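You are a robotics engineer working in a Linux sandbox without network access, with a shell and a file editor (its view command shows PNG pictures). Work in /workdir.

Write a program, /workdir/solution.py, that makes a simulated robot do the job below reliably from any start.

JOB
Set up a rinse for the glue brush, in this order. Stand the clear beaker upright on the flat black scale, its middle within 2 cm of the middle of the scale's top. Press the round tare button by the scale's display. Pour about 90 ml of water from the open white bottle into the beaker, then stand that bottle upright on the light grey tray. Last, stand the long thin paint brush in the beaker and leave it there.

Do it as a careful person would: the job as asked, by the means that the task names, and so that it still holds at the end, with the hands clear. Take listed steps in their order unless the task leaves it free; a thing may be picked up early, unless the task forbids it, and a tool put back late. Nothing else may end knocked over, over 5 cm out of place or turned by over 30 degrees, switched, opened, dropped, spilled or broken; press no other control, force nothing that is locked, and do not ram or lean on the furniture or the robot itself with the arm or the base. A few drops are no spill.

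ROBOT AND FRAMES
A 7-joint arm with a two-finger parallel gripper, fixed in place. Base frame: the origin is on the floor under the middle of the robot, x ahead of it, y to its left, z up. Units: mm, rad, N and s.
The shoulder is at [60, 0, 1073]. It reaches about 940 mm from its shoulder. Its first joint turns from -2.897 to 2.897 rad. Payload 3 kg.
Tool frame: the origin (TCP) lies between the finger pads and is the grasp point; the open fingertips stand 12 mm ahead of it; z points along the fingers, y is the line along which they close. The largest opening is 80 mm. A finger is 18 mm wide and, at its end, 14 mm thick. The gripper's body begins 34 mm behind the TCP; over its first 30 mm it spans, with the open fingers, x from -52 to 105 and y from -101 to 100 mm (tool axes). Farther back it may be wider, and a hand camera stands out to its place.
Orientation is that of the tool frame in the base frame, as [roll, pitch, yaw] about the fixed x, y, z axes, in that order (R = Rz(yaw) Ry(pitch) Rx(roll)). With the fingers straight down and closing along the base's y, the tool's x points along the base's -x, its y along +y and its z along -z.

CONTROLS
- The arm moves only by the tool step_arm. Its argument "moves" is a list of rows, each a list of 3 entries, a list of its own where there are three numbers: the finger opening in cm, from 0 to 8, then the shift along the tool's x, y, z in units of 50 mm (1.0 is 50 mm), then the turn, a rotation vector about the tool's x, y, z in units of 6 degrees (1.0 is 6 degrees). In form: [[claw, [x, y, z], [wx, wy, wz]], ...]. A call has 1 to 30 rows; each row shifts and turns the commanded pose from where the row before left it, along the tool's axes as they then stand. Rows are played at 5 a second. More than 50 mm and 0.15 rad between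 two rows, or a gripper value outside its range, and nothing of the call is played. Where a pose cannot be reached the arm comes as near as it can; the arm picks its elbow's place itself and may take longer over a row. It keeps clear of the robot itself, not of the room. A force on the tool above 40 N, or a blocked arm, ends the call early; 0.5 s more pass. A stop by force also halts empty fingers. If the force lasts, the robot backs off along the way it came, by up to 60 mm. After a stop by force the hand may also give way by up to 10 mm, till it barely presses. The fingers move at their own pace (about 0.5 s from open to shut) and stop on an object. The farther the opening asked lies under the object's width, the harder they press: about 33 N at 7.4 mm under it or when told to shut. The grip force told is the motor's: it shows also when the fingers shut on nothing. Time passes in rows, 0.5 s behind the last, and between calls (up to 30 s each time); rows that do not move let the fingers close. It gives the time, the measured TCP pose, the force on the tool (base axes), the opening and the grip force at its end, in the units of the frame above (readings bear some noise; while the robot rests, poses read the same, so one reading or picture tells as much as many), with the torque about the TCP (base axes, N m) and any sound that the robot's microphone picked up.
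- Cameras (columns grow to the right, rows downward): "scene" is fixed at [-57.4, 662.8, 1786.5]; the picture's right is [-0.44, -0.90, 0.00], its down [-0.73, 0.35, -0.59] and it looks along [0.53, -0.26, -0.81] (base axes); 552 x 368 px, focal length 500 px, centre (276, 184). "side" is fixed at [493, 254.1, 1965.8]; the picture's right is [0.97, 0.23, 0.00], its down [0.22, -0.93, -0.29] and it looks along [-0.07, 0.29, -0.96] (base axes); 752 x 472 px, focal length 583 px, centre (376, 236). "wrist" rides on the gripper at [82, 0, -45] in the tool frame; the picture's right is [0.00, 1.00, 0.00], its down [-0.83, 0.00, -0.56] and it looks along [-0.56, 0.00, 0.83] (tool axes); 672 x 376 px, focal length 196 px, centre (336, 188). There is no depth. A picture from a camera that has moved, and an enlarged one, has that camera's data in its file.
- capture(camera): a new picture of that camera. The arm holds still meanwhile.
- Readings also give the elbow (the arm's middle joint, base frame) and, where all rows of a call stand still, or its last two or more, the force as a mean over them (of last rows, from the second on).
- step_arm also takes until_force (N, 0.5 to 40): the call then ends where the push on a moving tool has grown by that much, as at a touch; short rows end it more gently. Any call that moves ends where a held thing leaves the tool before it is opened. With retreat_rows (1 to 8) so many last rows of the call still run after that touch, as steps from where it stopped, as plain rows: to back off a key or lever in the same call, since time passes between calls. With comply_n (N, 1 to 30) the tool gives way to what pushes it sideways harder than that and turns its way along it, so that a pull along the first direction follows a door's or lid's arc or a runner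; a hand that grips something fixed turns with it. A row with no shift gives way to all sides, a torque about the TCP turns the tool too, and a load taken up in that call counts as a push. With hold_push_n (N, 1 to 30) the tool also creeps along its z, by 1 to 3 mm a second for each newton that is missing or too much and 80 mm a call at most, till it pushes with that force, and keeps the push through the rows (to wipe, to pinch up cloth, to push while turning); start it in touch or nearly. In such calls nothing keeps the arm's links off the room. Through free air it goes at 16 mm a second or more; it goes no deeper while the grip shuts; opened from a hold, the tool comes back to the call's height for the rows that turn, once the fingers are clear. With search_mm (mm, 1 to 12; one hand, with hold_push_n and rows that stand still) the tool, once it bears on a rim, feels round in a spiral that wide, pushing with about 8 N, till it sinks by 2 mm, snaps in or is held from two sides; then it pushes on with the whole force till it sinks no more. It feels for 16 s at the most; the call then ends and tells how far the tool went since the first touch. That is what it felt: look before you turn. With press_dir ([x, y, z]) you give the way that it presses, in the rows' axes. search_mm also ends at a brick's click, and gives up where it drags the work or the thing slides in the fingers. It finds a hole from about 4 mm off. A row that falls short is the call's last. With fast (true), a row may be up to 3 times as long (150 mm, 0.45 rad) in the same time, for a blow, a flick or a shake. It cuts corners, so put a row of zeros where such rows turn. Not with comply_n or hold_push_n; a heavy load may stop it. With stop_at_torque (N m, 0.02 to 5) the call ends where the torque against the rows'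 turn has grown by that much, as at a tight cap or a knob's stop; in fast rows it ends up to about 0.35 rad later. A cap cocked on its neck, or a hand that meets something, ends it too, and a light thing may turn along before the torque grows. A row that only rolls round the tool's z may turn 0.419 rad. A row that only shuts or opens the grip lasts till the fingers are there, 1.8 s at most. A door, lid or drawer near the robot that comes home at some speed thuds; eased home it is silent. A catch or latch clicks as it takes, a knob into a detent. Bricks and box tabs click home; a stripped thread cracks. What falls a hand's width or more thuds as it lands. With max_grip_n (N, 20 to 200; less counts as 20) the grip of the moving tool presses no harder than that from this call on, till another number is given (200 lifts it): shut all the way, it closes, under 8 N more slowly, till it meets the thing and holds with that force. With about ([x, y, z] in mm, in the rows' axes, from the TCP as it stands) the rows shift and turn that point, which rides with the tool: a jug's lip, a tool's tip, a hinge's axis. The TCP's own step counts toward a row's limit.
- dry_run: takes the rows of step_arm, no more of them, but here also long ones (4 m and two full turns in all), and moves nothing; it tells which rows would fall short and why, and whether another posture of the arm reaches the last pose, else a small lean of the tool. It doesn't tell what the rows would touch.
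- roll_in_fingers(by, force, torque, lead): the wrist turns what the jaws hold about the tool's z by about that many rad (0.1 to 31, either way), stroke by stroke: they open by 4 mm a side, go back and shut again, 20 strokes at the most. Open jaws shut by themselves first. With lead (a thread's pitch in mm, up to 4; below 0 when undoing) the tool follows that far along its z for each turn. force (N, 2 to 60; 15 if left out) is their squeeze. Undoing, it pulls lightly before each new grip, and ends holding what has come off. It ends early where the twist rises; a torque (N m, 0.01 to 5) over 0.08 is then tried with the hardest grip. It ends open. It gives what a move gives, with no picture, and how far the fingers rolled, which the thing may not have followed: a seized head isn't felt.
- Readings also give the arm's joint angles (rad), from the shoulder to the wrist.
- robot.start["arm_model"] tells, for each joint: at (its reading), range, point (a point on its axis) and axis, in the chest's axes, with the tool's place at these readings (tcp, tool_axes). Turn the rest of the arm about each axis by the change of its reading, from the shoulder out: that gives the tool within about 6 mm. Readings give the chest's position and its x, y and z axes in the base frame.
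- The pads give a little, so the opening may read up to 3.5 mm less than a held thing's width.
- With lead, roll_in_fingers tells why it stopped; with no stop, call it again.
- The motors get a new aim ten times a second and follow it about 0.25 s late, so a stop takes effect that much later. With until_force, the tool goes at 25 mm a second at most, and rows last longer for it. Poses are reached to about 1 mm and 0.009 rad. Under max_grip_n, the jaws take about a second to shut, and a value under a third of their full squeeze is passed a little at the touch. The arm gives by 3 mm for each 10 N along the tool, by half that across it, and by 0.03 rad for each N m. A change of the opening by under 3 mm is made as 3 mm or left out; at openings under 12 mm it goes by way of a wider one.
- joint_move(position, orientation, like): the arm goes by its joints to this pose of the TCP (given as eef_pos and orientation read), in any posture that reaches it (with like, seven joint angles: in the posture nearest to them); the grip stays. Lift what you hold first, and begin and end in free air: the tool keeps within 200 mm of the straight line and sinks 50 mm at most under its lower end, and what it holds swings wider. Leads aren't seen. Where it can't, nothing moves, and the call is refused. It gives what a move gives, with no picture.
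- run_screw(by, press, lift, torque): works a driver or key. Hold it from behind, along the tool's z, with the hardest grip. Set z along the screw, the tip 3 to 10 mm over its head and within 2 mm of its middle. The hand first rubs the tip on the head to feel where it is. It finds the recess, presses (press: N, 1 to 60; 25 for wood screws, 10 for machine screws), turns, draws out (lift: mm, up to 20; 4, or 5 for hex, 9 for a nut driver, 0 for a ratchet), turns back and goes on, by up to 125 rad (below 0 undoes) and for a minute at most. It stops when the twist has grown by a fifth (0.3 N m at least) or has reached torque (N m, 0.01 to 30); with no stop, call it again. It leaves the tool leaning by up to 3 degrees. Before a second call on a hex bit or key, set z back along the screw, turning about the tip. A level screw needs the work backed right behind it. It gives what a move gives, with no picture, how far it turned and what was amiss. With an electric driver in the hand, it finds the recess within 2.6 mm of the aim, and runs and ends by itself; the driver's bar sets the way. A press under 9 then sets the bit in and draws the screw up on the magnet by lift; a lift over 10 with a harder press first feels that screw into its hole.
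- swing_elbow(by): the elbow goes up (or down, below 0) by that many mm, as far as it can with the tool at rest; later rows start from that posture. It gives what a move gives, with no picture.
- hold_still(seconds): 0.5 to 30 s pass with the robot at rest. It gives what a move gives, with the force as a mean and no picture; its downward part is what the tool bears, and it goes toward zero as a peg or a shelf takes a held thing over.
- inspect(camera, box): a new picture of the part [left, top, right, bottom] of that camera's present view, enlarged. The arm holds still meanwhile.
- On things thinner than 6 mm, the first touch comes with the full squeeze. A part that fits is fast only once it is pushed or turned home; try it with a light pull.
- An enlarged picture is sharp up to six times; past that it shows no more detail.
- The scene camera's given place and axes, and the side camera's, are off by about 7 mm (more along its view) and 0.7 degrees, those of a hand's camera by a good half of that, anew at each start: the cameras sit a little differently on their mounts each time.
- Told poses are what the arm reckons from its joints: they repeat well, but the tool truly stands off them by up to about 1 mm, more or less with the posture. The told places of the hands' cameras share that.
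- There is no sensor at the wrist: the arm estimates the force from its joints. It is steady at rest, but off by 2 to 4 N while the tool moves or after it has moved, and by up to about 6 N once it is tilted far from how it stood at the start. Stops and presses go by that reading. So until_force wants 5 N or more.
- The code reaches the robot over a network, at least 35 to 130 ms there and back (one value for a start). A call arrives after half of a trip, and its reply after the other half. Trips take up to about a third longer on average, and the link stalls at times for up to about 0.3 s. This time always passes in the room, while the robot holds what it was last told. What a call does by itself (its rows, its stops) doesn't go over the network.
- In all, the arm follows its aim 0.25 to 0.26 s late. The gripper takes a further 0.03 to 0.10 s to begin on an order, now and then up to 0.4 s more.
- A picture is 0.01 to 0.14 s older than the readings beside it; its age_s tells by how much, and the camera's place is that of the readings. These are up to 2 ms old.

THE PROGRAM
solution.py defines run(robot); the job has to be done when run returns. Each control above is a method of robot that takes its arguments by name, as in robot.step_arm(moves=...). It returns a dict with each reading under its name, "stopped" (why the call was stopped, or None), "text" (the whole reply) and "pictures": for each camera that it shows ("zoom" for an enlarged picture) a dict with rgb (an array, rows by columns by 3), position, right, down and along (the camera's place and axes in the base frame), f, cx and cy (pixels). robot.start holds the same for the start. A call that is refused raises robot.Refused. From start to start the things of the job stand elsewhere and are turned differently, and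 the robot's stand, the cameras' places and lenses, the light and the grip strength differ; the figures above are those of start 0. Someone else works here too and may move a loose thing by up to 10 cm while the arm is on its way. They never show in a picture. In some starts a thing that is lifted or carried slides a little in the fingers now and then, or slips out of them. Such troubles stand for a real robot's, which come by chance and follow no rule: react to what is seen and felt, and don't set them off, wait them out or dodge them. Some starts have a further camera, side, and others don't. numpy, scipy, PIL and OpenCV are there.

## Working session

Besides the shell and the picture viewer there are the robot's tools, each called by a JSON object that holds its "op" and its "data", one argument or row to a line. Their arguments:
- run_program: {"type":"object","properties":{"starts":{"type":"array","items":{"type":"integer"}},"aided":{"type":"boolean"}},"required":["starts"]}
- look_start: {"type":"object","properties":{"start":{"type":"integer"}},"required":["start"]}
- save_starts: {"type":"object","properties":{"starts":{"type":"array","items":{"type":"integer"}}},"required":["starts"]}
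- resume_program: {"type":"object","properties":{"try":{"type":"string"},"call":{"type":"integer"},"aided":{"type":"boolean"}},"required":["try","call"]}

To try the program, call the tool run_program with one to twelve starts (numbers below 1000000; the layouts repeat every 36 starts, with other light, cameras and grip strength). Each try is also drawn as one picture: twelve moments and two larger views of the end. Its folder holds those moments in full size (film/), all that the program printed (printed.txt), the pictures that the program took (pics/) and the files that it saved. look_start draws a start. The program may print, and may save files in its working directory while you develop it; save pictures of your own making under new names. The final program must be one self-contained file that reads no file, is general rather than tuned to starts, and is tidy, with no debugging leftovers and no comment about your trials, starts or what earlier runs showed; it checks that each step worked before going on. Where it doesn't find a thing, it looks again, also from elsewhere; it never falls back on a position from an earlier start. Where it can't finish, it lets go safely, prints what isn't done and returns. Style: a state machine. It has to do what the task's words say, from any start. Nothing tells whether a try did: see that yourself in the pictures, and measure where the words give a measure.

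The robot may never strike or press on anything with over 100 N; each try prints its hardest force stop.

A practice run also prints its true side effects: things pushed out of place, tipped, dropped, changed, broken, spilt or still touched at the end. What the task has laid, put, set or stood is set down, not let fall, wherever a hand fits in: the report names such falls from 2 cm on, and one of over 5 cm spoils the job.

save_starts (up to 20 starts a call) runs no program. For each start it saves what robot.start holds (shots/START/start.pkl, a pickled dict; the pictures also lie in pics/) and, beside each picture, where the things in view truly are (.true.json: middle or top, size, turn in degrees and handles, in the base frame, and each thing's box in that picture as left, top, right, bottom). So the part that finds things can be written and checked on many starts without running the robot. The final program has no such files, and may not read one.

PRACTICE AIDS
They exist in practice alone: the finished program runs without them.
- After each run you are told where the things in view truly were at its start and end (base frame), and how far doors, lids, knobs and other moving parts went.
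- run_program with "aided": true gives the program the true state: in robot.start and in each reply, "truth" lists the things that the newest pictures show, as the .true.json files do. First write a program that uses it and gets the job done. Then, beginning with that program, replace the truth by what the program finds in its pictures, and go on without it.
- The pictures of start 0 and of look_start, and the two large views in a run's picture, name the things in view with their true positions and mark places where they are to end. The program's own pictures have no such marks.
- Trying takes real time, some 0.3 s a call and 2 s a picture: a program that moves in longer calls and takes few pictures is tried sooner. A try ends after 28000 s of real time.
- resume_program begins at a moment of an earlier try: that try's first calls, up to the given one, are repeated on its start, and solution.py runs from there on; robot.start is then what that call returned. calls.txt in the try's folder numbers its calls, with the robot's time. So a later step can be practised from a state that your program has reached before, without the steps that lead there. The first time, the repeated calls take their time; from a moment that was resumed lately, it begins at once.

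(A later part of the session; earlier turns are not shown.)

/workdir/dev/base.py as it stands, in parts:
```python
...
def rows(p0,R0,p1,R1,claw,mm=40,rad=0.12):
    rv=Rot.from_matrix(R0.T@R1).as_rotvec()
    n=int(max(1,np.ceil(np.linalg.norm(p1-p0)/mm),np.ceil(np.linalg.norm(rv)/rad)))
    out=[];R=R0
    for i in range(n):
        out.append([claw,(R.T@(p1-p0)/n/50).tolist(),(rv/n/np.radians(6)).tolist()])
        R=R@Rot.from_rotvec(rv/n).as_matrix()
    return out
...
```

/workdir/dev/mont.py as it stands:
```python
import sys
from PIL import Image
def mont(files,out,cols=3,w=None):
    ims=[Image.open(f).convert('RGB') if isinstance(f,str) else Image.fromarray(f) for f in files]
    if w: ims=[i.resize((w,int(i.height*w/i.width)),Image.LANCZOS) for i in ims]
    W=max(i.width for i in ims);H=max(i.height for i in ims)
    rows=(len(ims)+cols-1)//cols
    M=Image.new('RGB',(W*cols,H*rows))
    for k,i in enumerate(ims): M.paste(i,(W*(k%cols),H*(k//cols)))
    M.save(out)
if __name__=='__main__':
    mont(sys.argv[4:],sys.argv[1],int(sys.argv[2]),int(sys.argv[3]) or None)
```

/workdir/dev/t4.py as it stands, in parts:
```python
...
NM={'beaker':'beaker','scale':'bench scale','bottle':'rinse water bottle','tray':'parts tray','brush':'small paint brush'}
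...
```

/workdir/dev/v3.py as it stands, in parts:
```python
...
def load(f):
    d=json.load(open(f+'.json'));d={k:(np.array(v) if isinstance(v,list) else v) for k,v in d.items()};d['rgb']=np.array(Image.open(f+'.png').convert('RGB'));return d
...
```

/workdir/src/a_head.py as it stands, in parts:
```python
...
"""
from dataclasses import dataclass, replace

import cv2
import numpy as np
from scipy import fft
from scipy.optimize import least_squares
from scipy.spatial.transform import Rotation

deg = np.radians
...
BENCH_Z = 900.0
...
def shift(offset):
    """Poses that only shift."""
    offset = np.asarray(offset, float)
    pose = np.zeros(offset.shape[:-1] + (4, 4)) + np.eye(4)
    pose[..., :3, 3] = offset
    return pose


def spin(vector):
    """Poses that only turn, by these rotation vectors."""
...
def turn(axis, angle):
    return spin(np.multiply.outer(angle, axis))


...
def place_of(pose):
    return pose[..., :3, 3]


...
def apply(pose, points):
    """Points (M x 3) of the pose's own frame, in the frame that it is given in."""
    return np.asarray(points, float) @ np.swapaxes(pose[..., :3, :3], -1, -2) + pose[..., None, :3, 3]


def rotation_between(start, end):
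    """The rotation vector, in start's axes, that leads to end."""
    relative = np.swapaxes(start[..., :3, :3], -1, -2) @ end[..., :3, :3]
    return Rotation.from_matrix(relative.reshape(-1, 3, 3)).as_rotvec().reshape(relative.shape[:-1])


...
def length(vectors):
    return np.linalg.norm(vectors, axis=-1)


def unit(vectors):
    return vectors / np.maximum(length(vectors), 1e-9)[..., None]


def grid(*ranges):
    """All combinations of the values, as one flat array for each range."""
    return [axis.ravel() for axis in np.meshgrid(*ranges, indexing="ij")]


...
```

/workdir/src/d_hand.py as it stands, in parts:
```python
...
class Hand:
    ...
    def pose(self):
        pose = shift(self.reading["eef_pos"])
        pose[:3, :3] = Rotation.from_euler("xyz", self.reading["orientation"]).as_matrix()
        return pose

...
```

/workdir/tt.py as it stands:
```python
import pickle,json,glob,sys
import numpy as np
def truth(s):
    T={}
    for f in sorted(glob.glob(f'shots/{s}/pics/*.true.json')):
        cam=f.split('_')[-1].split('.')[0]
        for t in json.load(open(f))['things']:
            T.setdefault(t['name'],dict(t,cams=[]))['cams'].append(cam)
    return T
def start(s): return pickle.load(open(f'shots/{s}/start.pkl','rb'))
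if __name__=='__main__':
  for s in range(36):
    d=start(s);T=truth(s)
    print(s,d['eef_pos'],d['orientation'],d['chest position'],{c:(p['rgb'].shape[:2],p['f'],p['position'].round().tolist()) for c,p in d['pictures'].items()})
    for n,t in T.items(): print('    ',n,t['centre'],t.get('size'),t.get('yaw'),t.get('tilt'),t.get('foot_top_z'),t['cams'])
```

{"op": "run_program", "data": {
  "starts": [0,13,17,25,28,33,9,18],
  "aided": true
}}

```text
start 0: the program ran to its end; ended at 22 s after 18 calls; force stops 0; side effects: none; picture: runs/010_start0/film.png
truly, at the start (base frame, mm): beaker middle [431.0, 718.0, 938.0], turned 135.0 degrees; bench scale middle [653.0, 418.0, 909.0], turned -32.0 degrees; bench scale tare button middle [653.0, 316.0, 919.0], slid to -0.0 (shut 0.0, open 2.0); rinse water bottle middle [469.0, 296.0, 974.0], turned 128.0 degrees; parts tray middle [349.0, 581.0, 905.0], turned 124.0 degrees; small paint brush middle [303.0, 404.0, 905.0], turned 147.0 degrees; lid middle [552.0, 198.0, 908.0], turned -45.0 degrees
truly, at the end (base frame, mm): beaker middle [431.0, 718.0, 938.0], turned 135.0 degrees; bench scale middle [653.0, 418.0, 909.0], turned -32.0 degrees; bench scale tare button middle [653.0, 316.0, 919.0], slid to -0.0 (shut 0.0, open 2.0); rinse water bottle middle [469.0, 296.0, 974.0], turned 128.0 degrees; parts tray middle [349.0, 581.0, 905.0], turned 124.0 degrees; small paint brush middle [303.0, 404.0, 905.0], turned 147.0 degrees; lid middle [552.0, 198.0, 908.0], turned -45.0 degrees; purple start button middle [622.0, 679.0, 1015.0], slid to -0.0 (shut 0.0, open 3.0)
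truly, parts that move: bench scale tare button slides from 0 (shut) to 2 (open) mm: -0 at the start, -0 to -0 on the way, -0 at the end; purple start button slides from 0 (shut) to 3 (open) mm: -0 at the start, -0 to -0 on the way, -0 at the end; cure time dial turns from 0 (shut) to 110 (open) degrees: 0 at the start, 0 to 0 on the way, 0 at the end; red emergency stop button slides from 0 (shut) to 6 (open) mm: 0 at the start, 0 to 0 on the way, 0 at the end; main switch turns from 0 (shut) to 90 (open) degrees: 90 at the start, 90 to 90 on the way, 90 at the end; blue reset button slides from 0 (shut) to 3 (open) mm: -0 at the start, -0 to -0 on the way, -0 at the end; conveyor switch turns from 0 (shut) to 70 (open) degrees: 0 at the start, 0 to 0 on the way, 0 at the end; black camera button slides from 0 (shut) to 3 (open) mm: -0 at the start, -0 to -0 on the way, -0 at the end

start 13: the program ran to its end; ended at 23 s after 18 calls; force stops 0; side effects: none; picture: runs/010_start13/film.png
truly, at the start (base frame, mm): beaker middle [567.0, 567.0, 938.0], turned 40.0 degrees; bench scale middle [749.0, 264.0, 909.0], turned -2.0 degrees; bench scale tare button middle [800.0, 176.0, 919.0], slid to -0.0 (shut 0.0, open 2.0); rinse water bottle middle [384.0, 486.0, 974.0], turned -27.0 degrees; parts tray middle [307.0, 593.0, 905.0], turned 95.0 degrees; small paint brush middle [126.0, 629.0, 905.0], turned -145.0 degrees
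truly, at the end (base frame, mm): beaker middle [567.0, 567.0, 938.0], turned 40.0 degrees; bench scale middle [749.0, 264.0, 909.0], turned -2.0 degrees; bench scale tare button middle [800.0, 176.0, 919.0], slid to -0.0 (shut 0.0, open 2.0); rinse water bottle middle [384.0, 486.0, 974.0], turned -27.0 degrees; parts tray middle [307.0, 593.0, 905.0], turned 95.0 degrees; small paint brush middle [126.0, 629.0, 905.0], turned -145.0 degrees; purple start button middle [693.0, 608.0, 1015.0], slid to -0.0 (shut 0.0, open 3.0); lid middle [622.0, 128.0, 908.0], turned -45.0 degrees; cure time dial middle [629.0, 672.0, 1019.0], turned to 0.0 degrees (shut 0.0, open 110.0); curing drawer middle [654.0, 633.0, 927.0], slid to -0.0 (shut 0.0, open 115.0); red emergency stop button middle [391.0, 667.0, 965.0], slid to 0.0 (shut 0.0, open 6.0)
truly, parts that move: bench scale tare button slides from 0 (shut) to 2 (open) mm: -0 at the start, -0 to -0 on the way, -0 at the end; purple start button slides from 0 (shut) to 3 (open) mm: -0 at the start, -0 to -0 on the way, -0 at the end; red emergency stop button slides from 0 (shut) to 6 (open) mm: 0 at the start, 0 to 0 on the way, 0 at the end; cure time dial turns from 0 (shut) to 110 (open) degrees: 0 at the start, 0 to 0 on the way, 0 at the end; main switch turns from 0 (shut) to 90 (open) degrees: 90 at the start, 90 to 90 on the way, 90 at the end; curing drawer slides from 0 (shut) to 115 (open) mm: -0 at the start, -0 to -0 on the way, -0 at the end; conveyor switch turns from 0 (shut) to 70 (open) degrees: 0 at the start, 0 to 0 on the way, 0 at the end; blue reset button slides from 0 (shut) to 3 (open) mm: -0 at the start, -0 to -0 on the way, -0 at the end

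start 17: the program ran to its end; ended at 22 s after 18 calls; force stops 0; side effects: none; picture: runs/010_start17/film.png
truly, at the start (base frame, mm): beaker middle [550.0, 526.0, 938.0], turned -74.0 degrees; bench scale middle [665.0, 383.0, 909.0], turned -45.0 degrees; bench scale tare button middle [643.0, 283.0, 919.0], slid to -0.0 (shut 0.0, open 2.0); rinse water bottle middle [525.0, 251.0, 974.0], turned -123.0 degrees; parts tray middle [333.0, 545.0, 905.0], turned -45.0 degrees; small paint brush middle [135.0, 658.0, 905.0], turned -118.0 degrees; red emergency stop button middle [320.0, 667.0, 965.0], slid to 0.0 (shut 0.0, open 6.0); purple start button middle [622.0, 608.0, 1015.0], slid to -0.0 (shut 0.0, open 3.0); cure time dial middle [559.0, 672.0, 1019.0], turned to 0.0 degrees (shut 0.0, open 110.0)
truly, at the end (base frame, mm): beaker middle [550.0, 526.0, 938.0], turned -74.0 degrees; bench scale middle [665.0, 383.0, 909.0], turned -45.0 degrees; bench scale tare button middle [643.0, 283.0, 919.0], slid to -0.0 (shut 0.0, open 2.0); rinse water bottle middle [525.0, 251.0, 974.0], turned -123.0 degrees; parts tray middle [333.0, 545.0, 905.0], turned -45.0 degrees; small paint brush middle [135.0, 658.0, 905.0], turned -118.0 degrees; lid middle [552.0, 127.0, 908.0], turned -45.0 degrees; purple start button middle [622.0, 608.0, 1015.0], slid to -0.0 (shut 0.0, open 3.0); cure time dial middle [559.0, 672.0, 1019.0], turned to 0.0 degrees (shut 0.0, open 110.0); curing drawer middle [584.0, 633.0, 927.0], slid to 0.0 (shut 0.0, open 115.0)
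truly, parts that move: bench scale tare button slides from 0 (shut) to 2 (open) mm: -0 at the start, -0 to -0 on the way, -0 at the end; red emergency stop button slides from 0 (shut) to 6 (open) mm: 0 at the start, 0 to 0 on the way, 0 at the end; purple start button slides from 0 (shut) to 3 (open) mm: -0 at the start, -0 to -0 on the way, -0 at the end; cure time dial turns from 0 (shut) to 110 (open) degrees: 0 at the start, 0 to 0 on the way, 0 at the end; curing drawer slides from 0 (shut) to 115 (open) mm: 0 at the start, 0 to 0 on the way, 0 at the end; main switch turns from 0 (shut) to 90 (open) degrees: 90 at the start, 90 to 90 on the way, 90 at the end; blue reset button slides from 0 (shut) to 3 (open) mm: -0 at the start, -0 to -0 on the way, -0 at the end; conveyor switch turns from 0 (shut) to 70 (open) degrees: 0 at the start, 0 to 0 on the way, 0 at the end

start 25: the program ran to its end; ended at 22 s after 18 calls; force stops 0; side effects: none; picture: runs/010_start25/film.png
truly, at the start (base frame, mm): beaker middle [426.0, -160.0, 938.0], turned 159.0 degrees; bench scale middle [705.0, -224.0, 909.0], turned -51.0 degrees; bench scale tare button middle [672.0, -321.0, 919.0], slid to -0.0 (shut 0.0, open 2.0); rinse water bottle middle [469.0, 153.0, 974.0], turned 89.0 degrees; parts tray middle [475.0, 362.0, 905.0], turned 14.0 degrees; small paint brush middle [370.0, 200.0, 905.0], turned -90.0 degrees; lid middle [430.0, -300.0, 908.0], turned -90.0 degrees
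truly, at the end (base frame, mm): beaker middle [426.0, -160.0, 938.0], turned 159.0 degrees; bench scale middle [705.0, -224.0, 909.0], turned -51.0 degrees; bench scale tare button middle [672.0, -321.0, 919.0], slid to -0.0 (shut 0.0, open 2.0); rinse water bottle middle [469.0, 153.0, 974.0], turned 89.0 degrees; parts tray middle [475.0, 362.0, 905.0], turned 14.0 degrees; small paint brush middle [370.0, 200.0, 905.0], turned -90.0 degrees; purple start button middle [820.0, -10.0, 1015.0], slid to -0.0 (shut 0.0, open 3.0); cure time dial middle [820.0, 80.0, 1019.0], turned to 0.0 degrees (shut 0.0, open 110.0); curing drawer middle [810.0, 35.0, 927.0], slid to 0.0 (shut 0.0, open 115.0); red emergency stop button middle [648.0, 245.0, 965.0], slid to 0.0 (shut 0.0, open 6.0); lid middle [430.0, -300.0, 908.0], turned -90.0 degrees; main switch middle [707.0, 235.0, 954.0], turned to 90.0 degrees (shut 0.0, open 90.0); lid middle [830.0, 190.0, 945.0], turned -91.0 degrees
truly, parts that move: bench scale tare button slides from 0 (shut) to 2 (open) mm: -0 at the start, -0 to -0 on the way, -0 at the end; purple start button slides from 0 (shut) to 3 (open) mm: -0 at the start, -0 to -0 on the way, -0 at the end; cure time dial turns from 0 (shut) to 110 (open) degrees: 0 at the start, 0 to 0 on the way, 0 at the end; curing drawer slides from 0 (shut) to 115 (open) mm: 0 at the start, 0 to 0 on the way, 0 at the end; red emergency stop button slides from 0 (shut) to 6 (open) mm: 0 at the start, 0 to 0 on the way, 0 at the end; main switch turns from 0 (shut) to 90 (open) degrees: 90 at the start, 90 to 90 on the way, 90 at the end; conveyor switch turns from 0 (shut) to 70 (open) degrees: 0 at the start, 0 to 0 on the way, 0 at the end; blue reset button slides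 from 0 (shut) to 3 (open) mm: -0 at the start, -0 to -0 on the way, -0 at the end

start 28: the program ran to its end; ended at 22 s after 18 calls; force stops 0; side effects: none; picture: runs/010_start28/film.png
truly, at the start (base frame, mm): beaker middle [377.0, 667.0, 938.0], turned -1.0 degrees; bench scale middle [569.0, 402.0, 909.0], turned -46.0 degrees; bench scale tare button middle [545.0, 303.0, 919.0], slid to -0.0 (shut 0.0, open 2.0); rinse water bottle middle [482.0, 225.0, 974.0], turned 12.0 degrees; parts tray middle [181.0, 404.0, 905.0], turned 34.0 degrees; small paint brush middle [87.0, 605.0, 905.0], turned 64.0 degrees; red emergency stop button middle [250.0, 667.0, 965.0], slid to 0.0 (shut 0.0, open 6.0); main switch middle [298.0, 701.0, 954.0], turned to 90.0 degrees (shut 0.0, open 90.0); cure time dial middle [488.0, 672.0, 1019.0], turned to 0.0 degrees (shut 0.0, open 110.0); blue reset button middle [197.0, 727.0, 950.0], slid to -0.0 (shut 0.0, open 3.0); conveyor switch middle [256.0, 744.0, 954.0], turned to 0.0 degrees (shut 0.0, open 70.0); purple start button middle [552.0, 608.0, 1015.0], slid to -0.0 (shut 0.0, open 3.0); black camera button middle [161.0, 762.0, 950.0], slid to -0.0 (shut 0.0, open 3.0); transfer switch middle [214.0, 786.0, 954.0], turned to 0.0 degrees (shut 0.0, open 70.0)
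truly, at the end (base frame, mm): beaker middle [377.0, 667.0, 938.0], turned -1.0 degrees; bench scale middle [569.0, 402.0, 909.0], turned -46.0 degrees; bench scale tare button middle [545.0, 303.0, 919.0], slid to -0.0 (shut 0.0, open 2.0); rinse water bottle middle [482.0, 225.0, 974.0], turned 12.0 degrees; parts tray middle [181.0, 404.0, 905.0], turned 34.0 degrees; small paint brush middle [87.0, 605.0, 905.0], turned 64.0 degrees; purple start button middle [552.0, 608.0, 1015.0], slid to -0.0 (shut 0.0, open 3.0); cure time dial middle [488.0, 672.0, 1019.0], turned to 0.0 degrees (shut 0.0, open 110.0); curing drawer middle [513.0, 633.0, 927.0], slid to 0.0 (shut 0.0, open 115.0); lid middle [481.0, 127.0, 908.0], turned -45.0 degrees
truly, parts that move: bench scale tare button slides from 0 (shut) to 2 (open) mm: -0 at the start, -0 to -0 on the way, -0 at the end; red emergency stop button slides from 0 (shut) to 6 (open) mm: 0 at the start, 0 to 0 on the way, 0 at the end; main switch turns from 0 (shut) to 90 (open) degrees: 90 at the start, 90 to 90 on the way, 90 at the end; cure time dial turns from 0 (shut) to 110 (open) degrees: 0 at the start, 0 to 0 on the way, 0 at the end; blue reset button slides from 0 (shut) to 3 (open) mm: -0 at the start, -0 to -0 on the way, -0 at the end; conveyor switch turns from 0 (shut) to 70 (open) degrees: 0 at the start, 0 to 0 on the way, 0 at the end; purple start button slides from 0 (shut) to 3 (open) mm: -0 at the start, -0 to -0 on the way, -0 at the end; black camera button slides from 0 (shut) to 3 (open) mm: -0 at the start, -0 to -0 on the way, -0 at the end

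start 33: the program ran to its end; ended at 23 s after 18 calls; force stops 0; side effects: none; picture: runs/010_start33/film.png
truly, at the start (base frame, mm): beaker middle [478.0, 652.0, 938.0], turned -157.0 degrees; bench scale middle [610.0, 387.0, 909.0], turned -64.0 degrees; bench scale tare button middle [558.0, 299.0, 919.0], slid to -0.0 (shut 0.0, open 2.0); rinse water bottle middle [435.0, 278.0, 974.0], turned -11.0 degrees; parts tray middle [288.0, 634.0, 905.0], turned -26.0 degrees; small paint brush middle [252.0, 450.0, 905.0], turned 117.0 degrees; red emergency stop button middle [320.0, 738.0, 965.0], slid to 0.0 (shut 0.0, open 6.0)
truly, at the end (base frame, mm): beaker middle [478.0, 652.0, 938.0], turned -157.0 degrees; bench scale middle [610.0, 387.0, 909.0], turned -64.0 degrees; bench scale tare button middle [558.0, 299.0, 919.0], slid to -0.0 (shut 0.0, open 2.0); rinse water bottle middle [435.0, 278.0, 974.0], turned -11.0 degrees; parts tray middle [288.0, 634.0, 905.0], turned -26.0 degrees; small paint brush middle [252.0, 450.0, 905.0], turned 117.0 degrees; lid middle [552.0, 198.0, 908.0], turned -45.0 degrees; purple start button middle [622.0, 679.0, 1015.0], slid to -0.0 (shut 0.0, open 3.0)
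truly, parts that move: bench scale tare button slides from 0 (shut) to 2 (open) mm: -0 at the start, -0 to -0 on the way, -0 at the end; red emergency stop button slides from 0 (shut) to 6 (open) mm: 0 at the start, 0 to 0 on the way, 0 at the end; purple start button slides from 0 (shut) to 3 (open) mm: -0 at the start, -0 to -0 on the way, -0 at the end; cure time dial turns from 0 (shut) to 110 (open) degrees: 0 at the start, 0 to 0 on the way, 0 at the end; main switch turns from 0 (shut) to 90 (open) degrees: 90 at the start, 90 to 90 on the way, 90 at the end; curing drawer slides from 0 (shut) to 115 (open) mm: 0 at the start, 0 to 0 on the way, 0 at the end; blue reset button slides from 0 (shut) to 3 (open) mm: -0 at the start, -0 to -0 on the way, -0 at the end; black camera button slides from 0 (shut) to 3 (open) mm: -0 at the start, -0 to -0 on the way, -0 at the end

start 9: the program ran to its end; ended at 21 s after 18 calls; force stops 0; side effects: none; picture: runs/010_start9/film.png
truly, at the start (base frame, mm): beaker middle [483.0, 402.0, 938.0], turned -112.0 degrees; bench scale middle [722.0, 402.0, 909.0], turned -53.0 degrees; bench scale tare button middle [686.0, 307.0, 919.0], slid to -0.0 (shut 0.0, open 2.0); rinse water bottle middle [489.0, 207.0, 974.0], turned -146.0 degrees; parts tray middle [341.0, 522.0, 905.0], turned -155.0 degrees; small paint brush middle [110.0, 601.0, 905.0], turned 180.0 degrees; lid middle [552.0, 127.0, 908.0], turned -45.0 degrees
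truly, at the end (base frame, mm): beaker middle [483.0, 402.0, 938.0], turned -112.0 degrees; bench scale middle [722.0, 402.0, 909.0], turned -53.0 degrees; bench scale tare button middle [686.0, 307.0, 919.0], slid to -0.0 (shut 0.0, open 2.0); rinse water bottle middle [489.0, 207.0, 974.0], turned -146.0 degrees; parts tray middle [341.0, 522.0, 905.0], turned -155.0 degrees; small paint brush middle [110.0, 601.0, 905.0], turned 180.0 degrees; lid middle [552.0, 127.0, 908.0], turned -45.0 degrees; purple start button middle [622.0, 608.0, 1015.0], slid to -0.0 (shut 0.0, open 3.0); cure time dial middle [559.0, 672.0, 1019.0], turned to 0.0 degrees (shut 0.0, open 110.0); curing drawer middle [584.0, 633.0, 927.0], slid to 0.0 (shut 0.0, open 115.0)
truly, parts that move: bench scale tare button slides from 0 (shut) to 2 (open) mm: -0 at the start, -0 to -0 on the way, -0 at the end; purple start button slides from 0 (shut) to 3 (open) mm: -0 at the start, -0 to -0 on the way, -0 at the end; cure time dial turns from 0 (shut) to 110 (open) degrees: 0 at the start, 0 to 0 on the way, 0 at the end; red emergency stop button slides from 0 (shut) to 6 (open) mm: 0 at the start, 0 to 0 on the way, 0 at the end; main switch turns from 0 (shut) to 90 (open) degrees: 90 at the start, 90 to 90 on the way, 90 at the end; curing drawer slides from 0 (shut) to 115 (open) mm: 0 at the start, 0 to 0 on the way, 0 at the end; conveyor switch turns from 0 (shut) to 70 (open) degrees: 0 at the start, 0 to 0 on the way, 0 at the end; blue reset button slides from 0 (shut) to 3 (open) mm: -0 at the start, -0 to -0 on the way, -0 at the end

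start 18: the program ran to its end; ended at 22 s after 18 calls; force stops 0; side effects: none; picture: runs/010_start18/film.png
truly, at the start (base frame, mm): beaker middle [414.0, 538.0, 938.0], turned 35.0 degrees; bench scale middle [683.0, 310.0, 909.0], turned -53.0 degrees; bench scale tare button middle [647.0, 214.0, 919.0], slid to -0.0 (shut 0.0, open 2.0); rinse water bottle middle [389.0, 163.0, 974.0], turned 17.0 degrees; parts tray middle [244.0, 405.0, 905.0], turned -73.0 degrees; small paint brush middle [79.0, 602.0, 905.0], turned -124.0 degrees
truly, at the end (base frame, mm): beaker middle [414.0, 538.0, 938.0], turned 35.0 degrees; bench scale middle [683.0, 310.0, 909.0], turned -53.0 degrees; bench scale tare button middle [647.0, 214.0, 919.0], slid to -0.0 (shut 0.0, open 2.0); rinse water bottle middle [389.0, 163.0, 974.0], turned 17.0 degrees; parts tray middle [244.0, 405.0, 905.0], turned -73.0 degrees; small paint brush middle [79.0, 602.0, 905.0], turned -124.0 degrees; purple start button middle [587.0, 573.0, 1015.0], slid to -0.0 (shut 0.0, open 3.0); cure time dial middle [523.0, 637.0, 1019.0], turned to 0.0 degrees (shut 0.0, open 110.0); lid middle [516.0, 92.0, 908.0], turned -45.0 degrees; curing drawer middle [548.0, 598.0, 927.0], slid to 0.0 (shut 0.0, open 115.0)
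truly, parts that move: bench scale tare button slides from 0 (shut) to 2 (open) mm: -0 at the start, -0 to -0 on the way, -0 at the end; purple start button slides from 0 (shut) to 3 (open) mm: -0 at the start, -0 to -0 on the way, -0 at the end; cure time dial turns from 0 (shut) to 110 (open) degrees: 0 at the start, 0 to 0 on the way, 0 at the end; curing drawer slides from 0 (shut) to 115 (open) mm: 0 at the start, 0 to 0 on the way, 0 at the end; red emergency stop button slides from 0 (shut) to 6 (open) mm: 0 at the start, 0 to 0 on the way, 0 at the end; main switch turns from 0 (shut) to 90 (open) degrees: 90 at the start, 90 to 90 on the way, 90 at the end; conveyor switch turns from 0 (shut) to 70 (open) degrees: 0 at the start, 0 to 0 on the way, 0 at the end; blue reset button slides from 0 (shut) to 3 (open) mm: -0 at the start, -0 to -0 on the way, -0 at the end
```

```bash
cd /workdir; python - <<'E'
import sys,pickle;sys.path.insert(0,'dev')
from mont import mont
ims=[]
for s in (28,13):
    ims+=[v[0]['rgb'] for v in pickle.load(open(f'runs/010_start{s}/out.pkl','rb'))['views']][1:5]
mont(ims,'/tmp/m.png',2)
E
```

```text
(no output)
```

View /tmp/m.png

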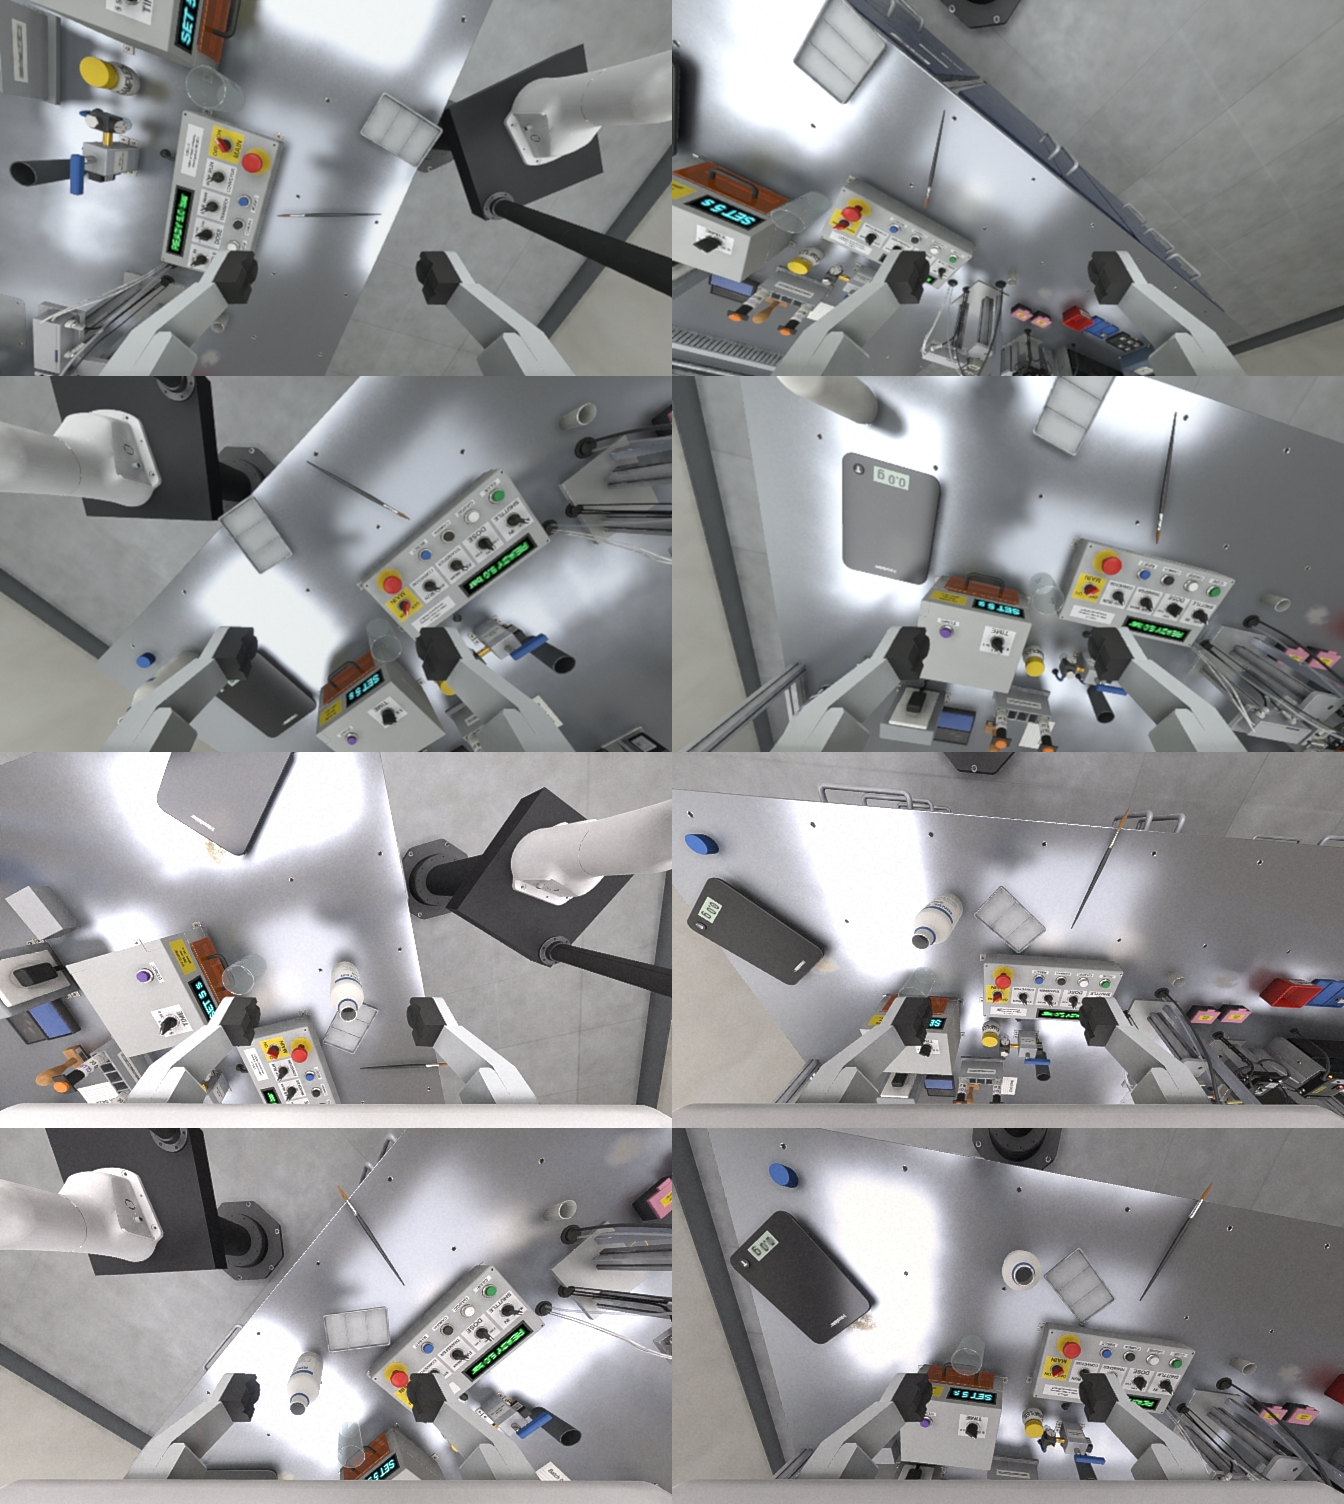

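```bash
cd /workdir; cat > dev/t10.py <<'E'
from t4 import *
from collections import Counter
C=Counter()
for s in range(36):
    d=start(s);w=d['pictures']['wrist'];T=shift(d['eef_pos']);T[:3,:3]=Rotation.from_euler('xyz',d['orientation']).as_matrix()
    c=shift(w['position']);c[:3,:3]=np.array([w['right'],w['down'],w['along']]).T;m=np.linalg.inv(T)@c
    C[(w['rgb'].shape,w['f'],tuple(m[:3,3].round().tolist()),tuple(m[:3,2].round(2).tolist()))]+=1
for k,v in C.items(): print(k,v)
for s in (0,13,17,25,28,33,9,18):
    o=pickle.load(open(f'runs/010_start{s}/out.pkl','rb'));w,T,_=o['views'][1]
    c=shift(w['position']);c[:3,:3]=np.array([w['right'],w['down'],w['along']]).T;m=np.linalg.inv(T)@c
    print(s,w['f'],m[:3,3],m[:3,2]*100,o['start']['pictures']['wrist']['f'],list(o['start']['pictures']))
E
python dev/t10.py
```

```text
((376, 672, 3), 196.0, (82.0, 0.0, -45.0), (-0.56, -0.0, 0.83)) 1
((376, 672, 3), 196.0, (86.0, -0.0, -52.0), (-0.56, -0.0, 0.83)) 15
((376, 672, 3), 196.0, (86.0, -1.0, -52.0), (-0.56, -0.0, 0.83)) 1
((376, 672, 3), 196.0, (86.0, 1.0, -52.0), (-0.56, 0.0, 0.83)) 4
((376, 672, 3), 196.0, (86.0, 0.0, -51.0), (-0.56, -0.0, 0.83)) 2
((376, 672, 3), 196.0, (87.0, 0.0, -52.0), (-0.56, -0.0, 0.83)) 9
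((376, 672, 3), 196.0, (87.0, 1.0, -52.0), (-0.56, -0.0, 0.83)) 1
((376, 672, 3), 196.0, (87.0, -1.0, -52.0), (-0.56, -0.0, 0.83)) 2
((376, 672, 3), 196.0, (87.0, 1.0, -51.0), (-0.56, 0.0, 0.83)) 1
0 196.0 [ 81.5   0.3 -45.6] [-56.2  -0.1  82.7] 196.0 ['scene', 'wrist', 'side']
13 196.0 [ 86.6   0.3 -51.5] [-56.1  -0.1  82.8] 196.0 ['scene', 'wrist', 'side']
17 196.0 [ 86.7  -0.1 -51.9] [-56.3  -0.1  82.7] 196.0 ['scene', 'wrist', 'side']
25 196.0 [ 86.6   0.2 -51.7] [-56.    0.2  82.9] 196.0 ['scene', 'wrist', 'side']
28 196.0 [ 86.    0.3 -52.1] [-56.3  -0.1  82.7] 196.0 ['scene', 'wrist', 'side']
33 196.0 [ 86.1   0.5 -51.5] [-56.3   0.1  82.7] 196.0 ['scene', 'wrist', 'side']
9 196.0 [ 86.2  -0.3 -51.6] [-56.2   0.2  82.7] 196.0 ['scene', 'wrist', 'side']
18 196.0 [ 86.1  -0.5 -51.5] [-56.3   0.   82.7] 196.0 ['scene', 'wrist', 'side']
```

```bash
cd /workdir; cat > src/e1_view.py <<'E'

# ------------------------------------------------------------------ pictures

class View:
    """A picture with the pose of its camera, whose z looks ahead."""

    def __init__(self, picture, correction=np.eye(4), hand=None):
        self.rgb, self.focal = picture["rgb"], picture["f"]
        self.centre = np.array([picture["cx"], picture["cy"]])
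        self.told = shift(picture["position"])
        self.told[:3, :3] = np.transpose([picture["right"], picture["down"], picture["along"]])
        self.pose = self.told @ correction
        self.hand = hand        # the tool's pose and the fingers' opening, if the camera rides on it

    def pixels(self, points):
        """Where the points show, as complex numbers: column + row * 1j."""
        local = (points - place_of(self.pose)) @ self.pose[:3, :3]
        spots = self.centre + self.focal * local[..., :2] / np.maximum(local[..., 2:], 1e-3)
        return np.clip(spots[..., 0], -1e4, 1e4) + 1j * np.clip(spots[..., 1], -1e4, 1e4)

    @staticmethod
    def sample(image, pixels):
        """The image's values at a 2D array of pixels; zero outside."""
        return cv2.remap(image, (pixels.real - 0.5).astype(np.float32), (pixels.imag - 0.5).astype(np.float32),
                         cv2.INTER_LINEAR)

    @cached_property
    def clear(self):
        """One where the picture isn't hidden by the hand, else zero."""
        mask = np.zeros(self.rgb.shape[:2], np.float32)
        mask[3:-3, 3:-3] = 1
        if self.hand:
            for corners in hand_blocks(self.hand[1]):
                spots = self.pixels(apply(self.hand[0], corners))
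                cv2.fillConvexPoly(mask, cv2.convexHull(np.c_[spots.real, spots.imag].astype(np.int32)), 0)
        return cv2.erode(mask, np.ones((5, 5)), borderValue=1)

    @cached_property
    def cues(self):
        """Per pixel: crisp edges, as a vector at twice their normal's angle; brightness; warmth of colour; one."""
        colour = cv2.GaussianBlur(np.log(self.rgb + np.float32(25)), None, 0.7)
        slopes = cv2.Sobel(colour, -1, 1, 0) + 1j * cv2.Sobel(colour, -1, 0, 1)
        tensor = cv2.GaussianBlur(as_pairs((slopes ** 2).sum(2)), None, 0.7)
        power = length(tensor)[..., None] + 1e-9
        edges = tensor / power * np.log1p(np.sqrt(power / (4 * np.median(power) + 0.003)))
        edges -= cv2.GaussianBlur(edges, None, 3.0)
        return np.dstack([edges, colour.mean(2), colour[..., 0] - colour[..., 2]]).astype(np.float32)


def as_pairs(numbers):
    return np.stack([numbers.real, numbers.imag], -1)


def hand_blocks(opening):
    """The corners of the blocks that make up the fingers and the palm."""
    blocks = [np.transpose(grid((-20, 20), (-101, 101), (-34, -40)))]
    for side in (-1, 1):
        for (inner, outer, z), (back_inner, back_outer, back_z) in (((0, 13, 12), (0, 15, -8)),
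                                                                    ((5, 16, -4), (10, 28, -34))):
            blocks.append([(x, side * (opening / 2 + y), depth) for x in (-10, 10)
                           for y, depth in ((inner, z), (outer, z), (back_inner, back_z), (back_outer, back_z))])
    return blocks


def level_grid(centre, reach, cell, height):
    """A square grid of points at this height, with x along its rows."""
    ticks = np.arange(-reach, reach, cell, dtype=np.float32)
    return np.dstack(np.broadcast_arrays(centre[0] + ticks, centre[1] + ticks[:, None], height)).astype(np.float32)


def landmarks(view, centre):
    """Small marks on the bench, seen as from above: their places, rays in the camera's frame and descriptors."""
    points = level_grid(centre, 600, 1.3, BENCH_Z + 30)
    pixels = view.pixels(points)
    plan = view.sample(cv2.cvtColor(view.rgb, cv2.COLOR_RGB2GRAY), pixels)
    sift = cv2.SIFT_create(contrastThreshold=0.025)
    marks = sift.detect(plan, view.sample(view.clear, pixels).astype(np.uint8))
    upright = {mark.pt: cv2.KeyPoint(*mark.pt, mark.size, 0, 0, mark.octave) for mark in marks if mark.size < 12}
    if len(upright) < 5:
        return None
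    marks, descriptors = sift.compute(plan, list(upright.values()))
    places = points[0, 0] + 1.3 * np.array([(mark.pt[0] - 0.25, mark.pt[1] - 0.25, 0) for mark in marks])
    return places, unit(apply(np.linalg.inv(view.pose), places)), descriptors


def calibrate(views, centre):
    """How the hand camera truly sits against its told pose, so that the rays to marks seen twice meet."""
    seen = [(view, *marks) for view in views if (marks := landmarks(view, centre))]
    pairs = []
    for (a, a_places, a_rays, a_looks), (b, b_places, b_rays, b_looks) in combinations(seen, 2):
        unlike = cdist(a_looks, b_looks)
        unlike[cdist(a_places, b_places) > 130] = 1e3
        other, (best, second) = unlike.argmin(1), np.partition(unlike, 1)[:, :2].T
        sure = (unlike.argmin(0)[other] == np.arange(len(other))) & (best < 0.8 * second) & (best < 300)
        pairs.append((a.told, a_rays[sure], b.told, b_rays[other[sure]]))
    if sum(len(pair[1]) for pair in pairs) < 30:
        return np.eye(4)

    def correction(values):
        return shift(values[:3]) @ spin(values[3:])

    def misses(values):
        found = []
        for a, a_rays, b, b_rays in pairs:
            a, b = a @ correction(values), b @ correction(values)
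            base = unit(place_of(b) - place_of(a))
            a_rays, b_rays = a_rays @ a[:3, :3].T, b_rays @ b[:3, :3].T
            found.append(np.cross(a_rays, b_rays) @ base
                         / np.hypot(length(np.cross(a_rays, base)), length(np.cross(b_rays, base))))
        return np.concatenate(found)

    values, spread = np.zeros(6), np.array([4, 4, 8, 0.008, 0.008, 0.008])
    for noise in (0.03, 0.015, 0.008, 0.004, 0.002, 0.002, 0.002):
        weights = 1 / np.hypot(noise, misses(values))
        values = least_squares(lambda v: np.r_[misses(v) * weights, v / spread], values, x_scale=spread).x
    return correction(values)
E
python - <<'E'
s=open('/workdir/src/a_head.py').read()
s=s.replace("from dataclasses import dataclass, replace\n","from dataclasses import dataclass, replace\nfrom functools import cached_property\nfrom itertools import combinations\n").replace("from scipy.spatial.transform","from scipy.spatial.distance import cdist\nfrom scipy.spatial.transform")
open('/workdir/src/a_head.py','w').write(s)
E
cat > dev/vv.py <<'E'
from t4 import *
import glob
exec(''.join(open(f).read() for f in sorted(glob.glob('src/e[0-9]*.py'))))
S=(0,13,17,25,28,33,9,18)
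def tpose(t,z=900): return shift([*t['centre'][:2],z])@turn(Z,deg(t['yaw']))
def survey(s,cal=True):
    o=pickle.load(open(f'runs/010_start{s}/out.pkl','rb'));P=places(s)
    c=np.mean([place_of(P[k]) for k in NM],0);f=f'/tmp/cal{s}.pkl'
    if cal is True and os.path.exists(f): C=pickle.load(open(f,'rb'))
    else:
        C=calibrate([View(p,hand=(T,80)) for p,T,_ in o['views']],c);pickle.dump(C,open(f,'wb'))
    return [View(p,C,(T,80)) for p,T,_ in o['views']],P,c,C
if __name__=='__main__':
    for s in S:
        t=time.time();V,P,c,C=survey(s,'new');t=time.time()-t
        o=[calibrate([View(dict(rgb=v.rgb,f=v.focal,cx=336,cy=188,position=place_of(v.told),right=v.told[:3,0],down=v.told[:3,1],along=v.told[:3,2]),hand=v.hand) for v in W],c) for W in (V[:3],V[3:])]
        print(s,*[f'{place_of(C)} {np.degrees(rotation_between(np.eye(4),C)).round(2).tolist()}' for C in [C]+o],f'{t:.1f}s')
E
python dev/vv.py
```

```text
0 [  3.6  -2.1 -18.1] [-0.45, -0.06, 0.47] [  3.2  -4.6 -11.3] [-0.45, -0.1, 0.63] [ 2.6 -4.9 -9.2] [-0.46, 0.06, 0.24] 4.6s
13 [ 1.5  1.9 -4.2] [0.15, -0.16, -0.1] [ 1.6  0.5 -2.6] [0.05, -0.18, -0.02] [ 0.7 -0.1  0.3] [0.06, -0.03, -0.13] 5.7s
17 [ 3.4  2.7 -6.3] [0.2, 0.24, 0.8] [ 2.1  3.1 -4.2] [0.28, 0.27, 0.89] [1.6 0.7 0.1] [0.21, 0.33, 0.21] 5.5s
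25 [-1.9  4.1  2.6] [-0.01, 0.46, 0.39] [-1.6  4.2  1.6] [0.03, 0.47, 0.4] [-1.3  3.5  5. ] [0.0, 0.38, 0.33] 3.8s
28 [-1.1  1.7  3.8] [0.14, 0.12, -0.27] [-0.7  1.3  3.1] [0.08, 0.09, -0.27] [0.9 2.2 2.5] [0.16, -0.03, 0.04] 3.5s
33 [-1.8  2.  -0.2] [-0.29, -0.15, 0.5] [-1.4  3.  -1.2] [-0.18, -0.17, 0.46] [-2.2  2.   2.6] [-0.27, -0.14, 0.31] 3.6s
9 [-1.9 -2.5 -5.4] [-0.32, 0.06, 0.29] [-2.6 -2.1 -4.9] [-0.32, 0.12, 0.25] [-2.  -3.1 -3.4] [-0.29, 0.05, 0.21] 3.3s
18 [2.2 2.7 2.2] [-0.05, 0.3, -0.09] [2.9 2.3 3.9] [-0.0, 0.21, -0.0] [1.9 2.1 3.5] [-0.06, 0.34, -0.11] 4.4s
```

```bash
cd /workdir; cat > dev/v10.py <<'E'
from vv import *
from mont import mont
def ortho(V,B,z,xr,yr,s,step=20):
    a,b=np.meshgrid(np.arange(xr[0],xr[1],1/s),np.arange(yr[1],yr[0],-1/s));P=apply(B,np.stack([a,b,0*a+z],-1));acc=0;w=0
    for v in V:
        px=v.pixels(P);m=v.sample(v.clear,px)[...,None]*(1/length(P-place_of(v.pose))[...,None]*400)**4;acc=acc+v.sample(v.rgb,px)*m;w=w+m
    return acc,w
def gridded(im,xr,yr,s,step=20):
    im=np.clip(im,0,255).astype(np.uint8).copy();ov=im.copy()
    for x in range(int(np.ceil(xr[0]/step))*step,xr[1],step):
        c=int((x-xr[0])*s);cv2.line(ov,(c,0),(c,im.shape[0]),(255,0,0) if x==0 else (0,160,255),1);cv2.putText(im,str(x),(c+1,10),0,0.3,(255,255,0))
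    for y in range(int(np.ceil(yr[0]/step))*step,yr[1],step):
        c=int((yr[1]-y)*s);cv2.line(ov,(0,c),(im.shape[1],c),(255,0,0) if y==0 else (0,160,255),1);cv2.putText(im,str(y),(0,c-1),0,0.3,(255,255,0))
    return cv2.addWeighted(im,0.75,ov,0.25,0)
def mean(name,z,xr,yr,s,step=20,SS=(13,25,28,33,9,18)):
    A=0;W=0
    for k in SS:
        V,P,c,C=survey(k);a,w=ortho(V,P[name],z,xr,yr,s);A=A+a;W=W+w
    return gridded(A/(W+1e-6),xr,yr,s,step)
if __name__=='__main__':
    mont([mean('bench',45,(-280,80),(-60,160),1.9),mean('bench',110,(80,340),(70,320),1.7),mean('bench',40,(80,340),(50,220),2.5),mean('bench',0,(-300,680),(-330,330),.68,50)],'/tmp/m.png',2)
E
python dev/v10.py
```

```text
(no output)
```

View /tmp/m.png

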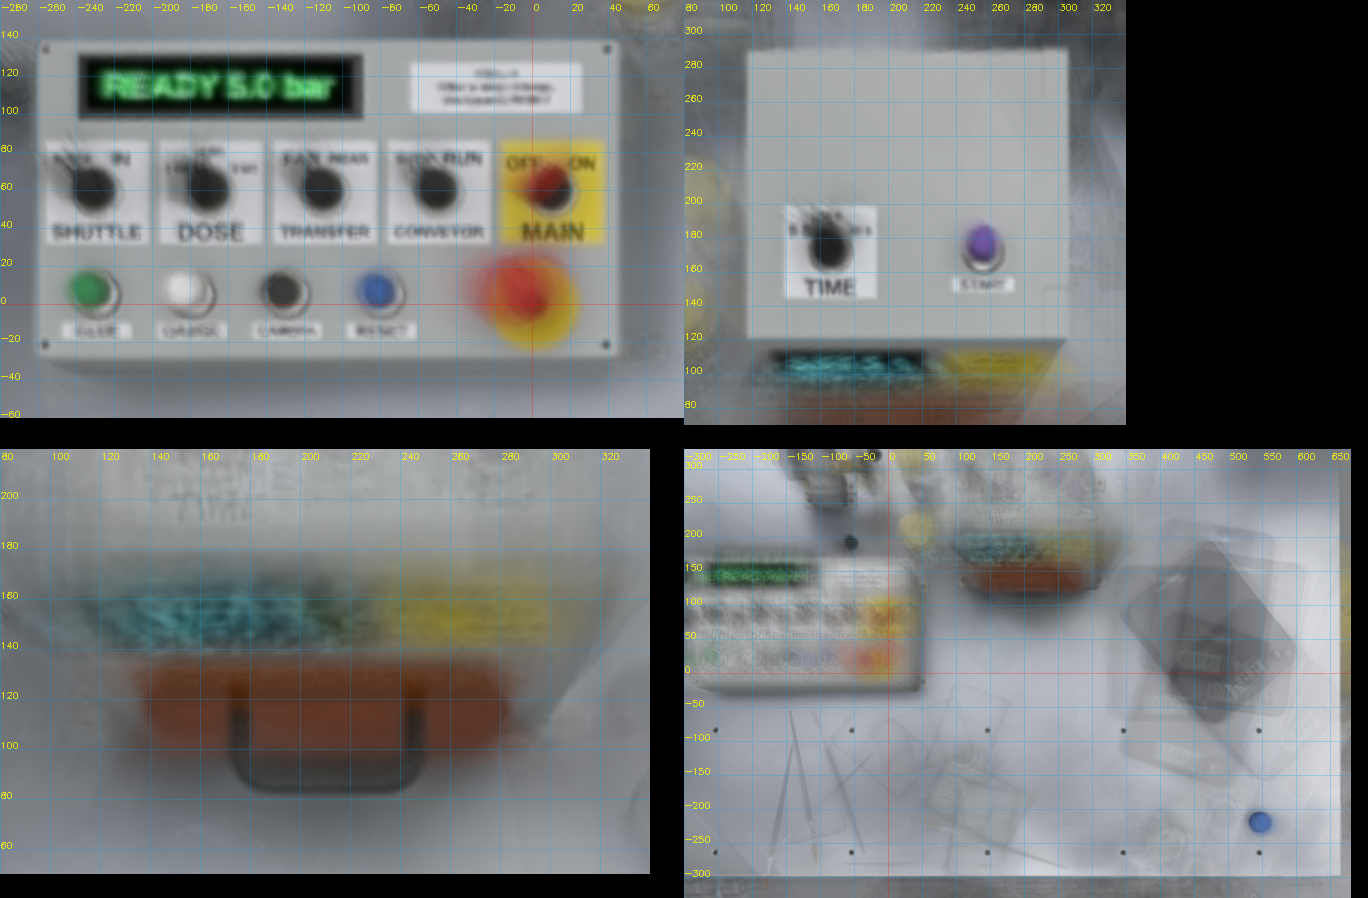

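```bash
cd /workdir; cat > dev/v11.py <<'E'
from v10 import *
A=[mean('scale',18,(-100,100),(-120,120),1.9),mean('tray',11,(-80,80),(-55,55),2.8,10),mean('tray',6,(-80,80),(-55,55),2.8,10)]
B=[mean('beaker',75,(-45,45),(-45,45),2.5,10),mean('beaker',2,(-45,45),(-45,45),2.5,10),mean('bottle',148,(-45,45),(-45,45),2.5,10),mean('bottle',131,(-45,45),(-45,45),2.5,10),mean('bench',30,(160,260),(60,150),2.3,10),mean('bench',48,(160,260),(60,150),2.3,10)]
C=mean('brush',5,(-125,125),(-15,15),5.3,10)
mont(A,'/tmp/a.png',3);mont(B,'/tmp/b.png',6)
from PIL import Image
I=Image.new('RGB',(1380,460+225+160));I.paste(Image.open('/tmp/a.png'),(0,0));I.paste(Image.open('/tmp/b.png'),(0,460));I.paste(Image.fromarray(C),(0,685));I.save('/tmp/m.png')
E
python dev/v11.py
```

```text
(no output)
```

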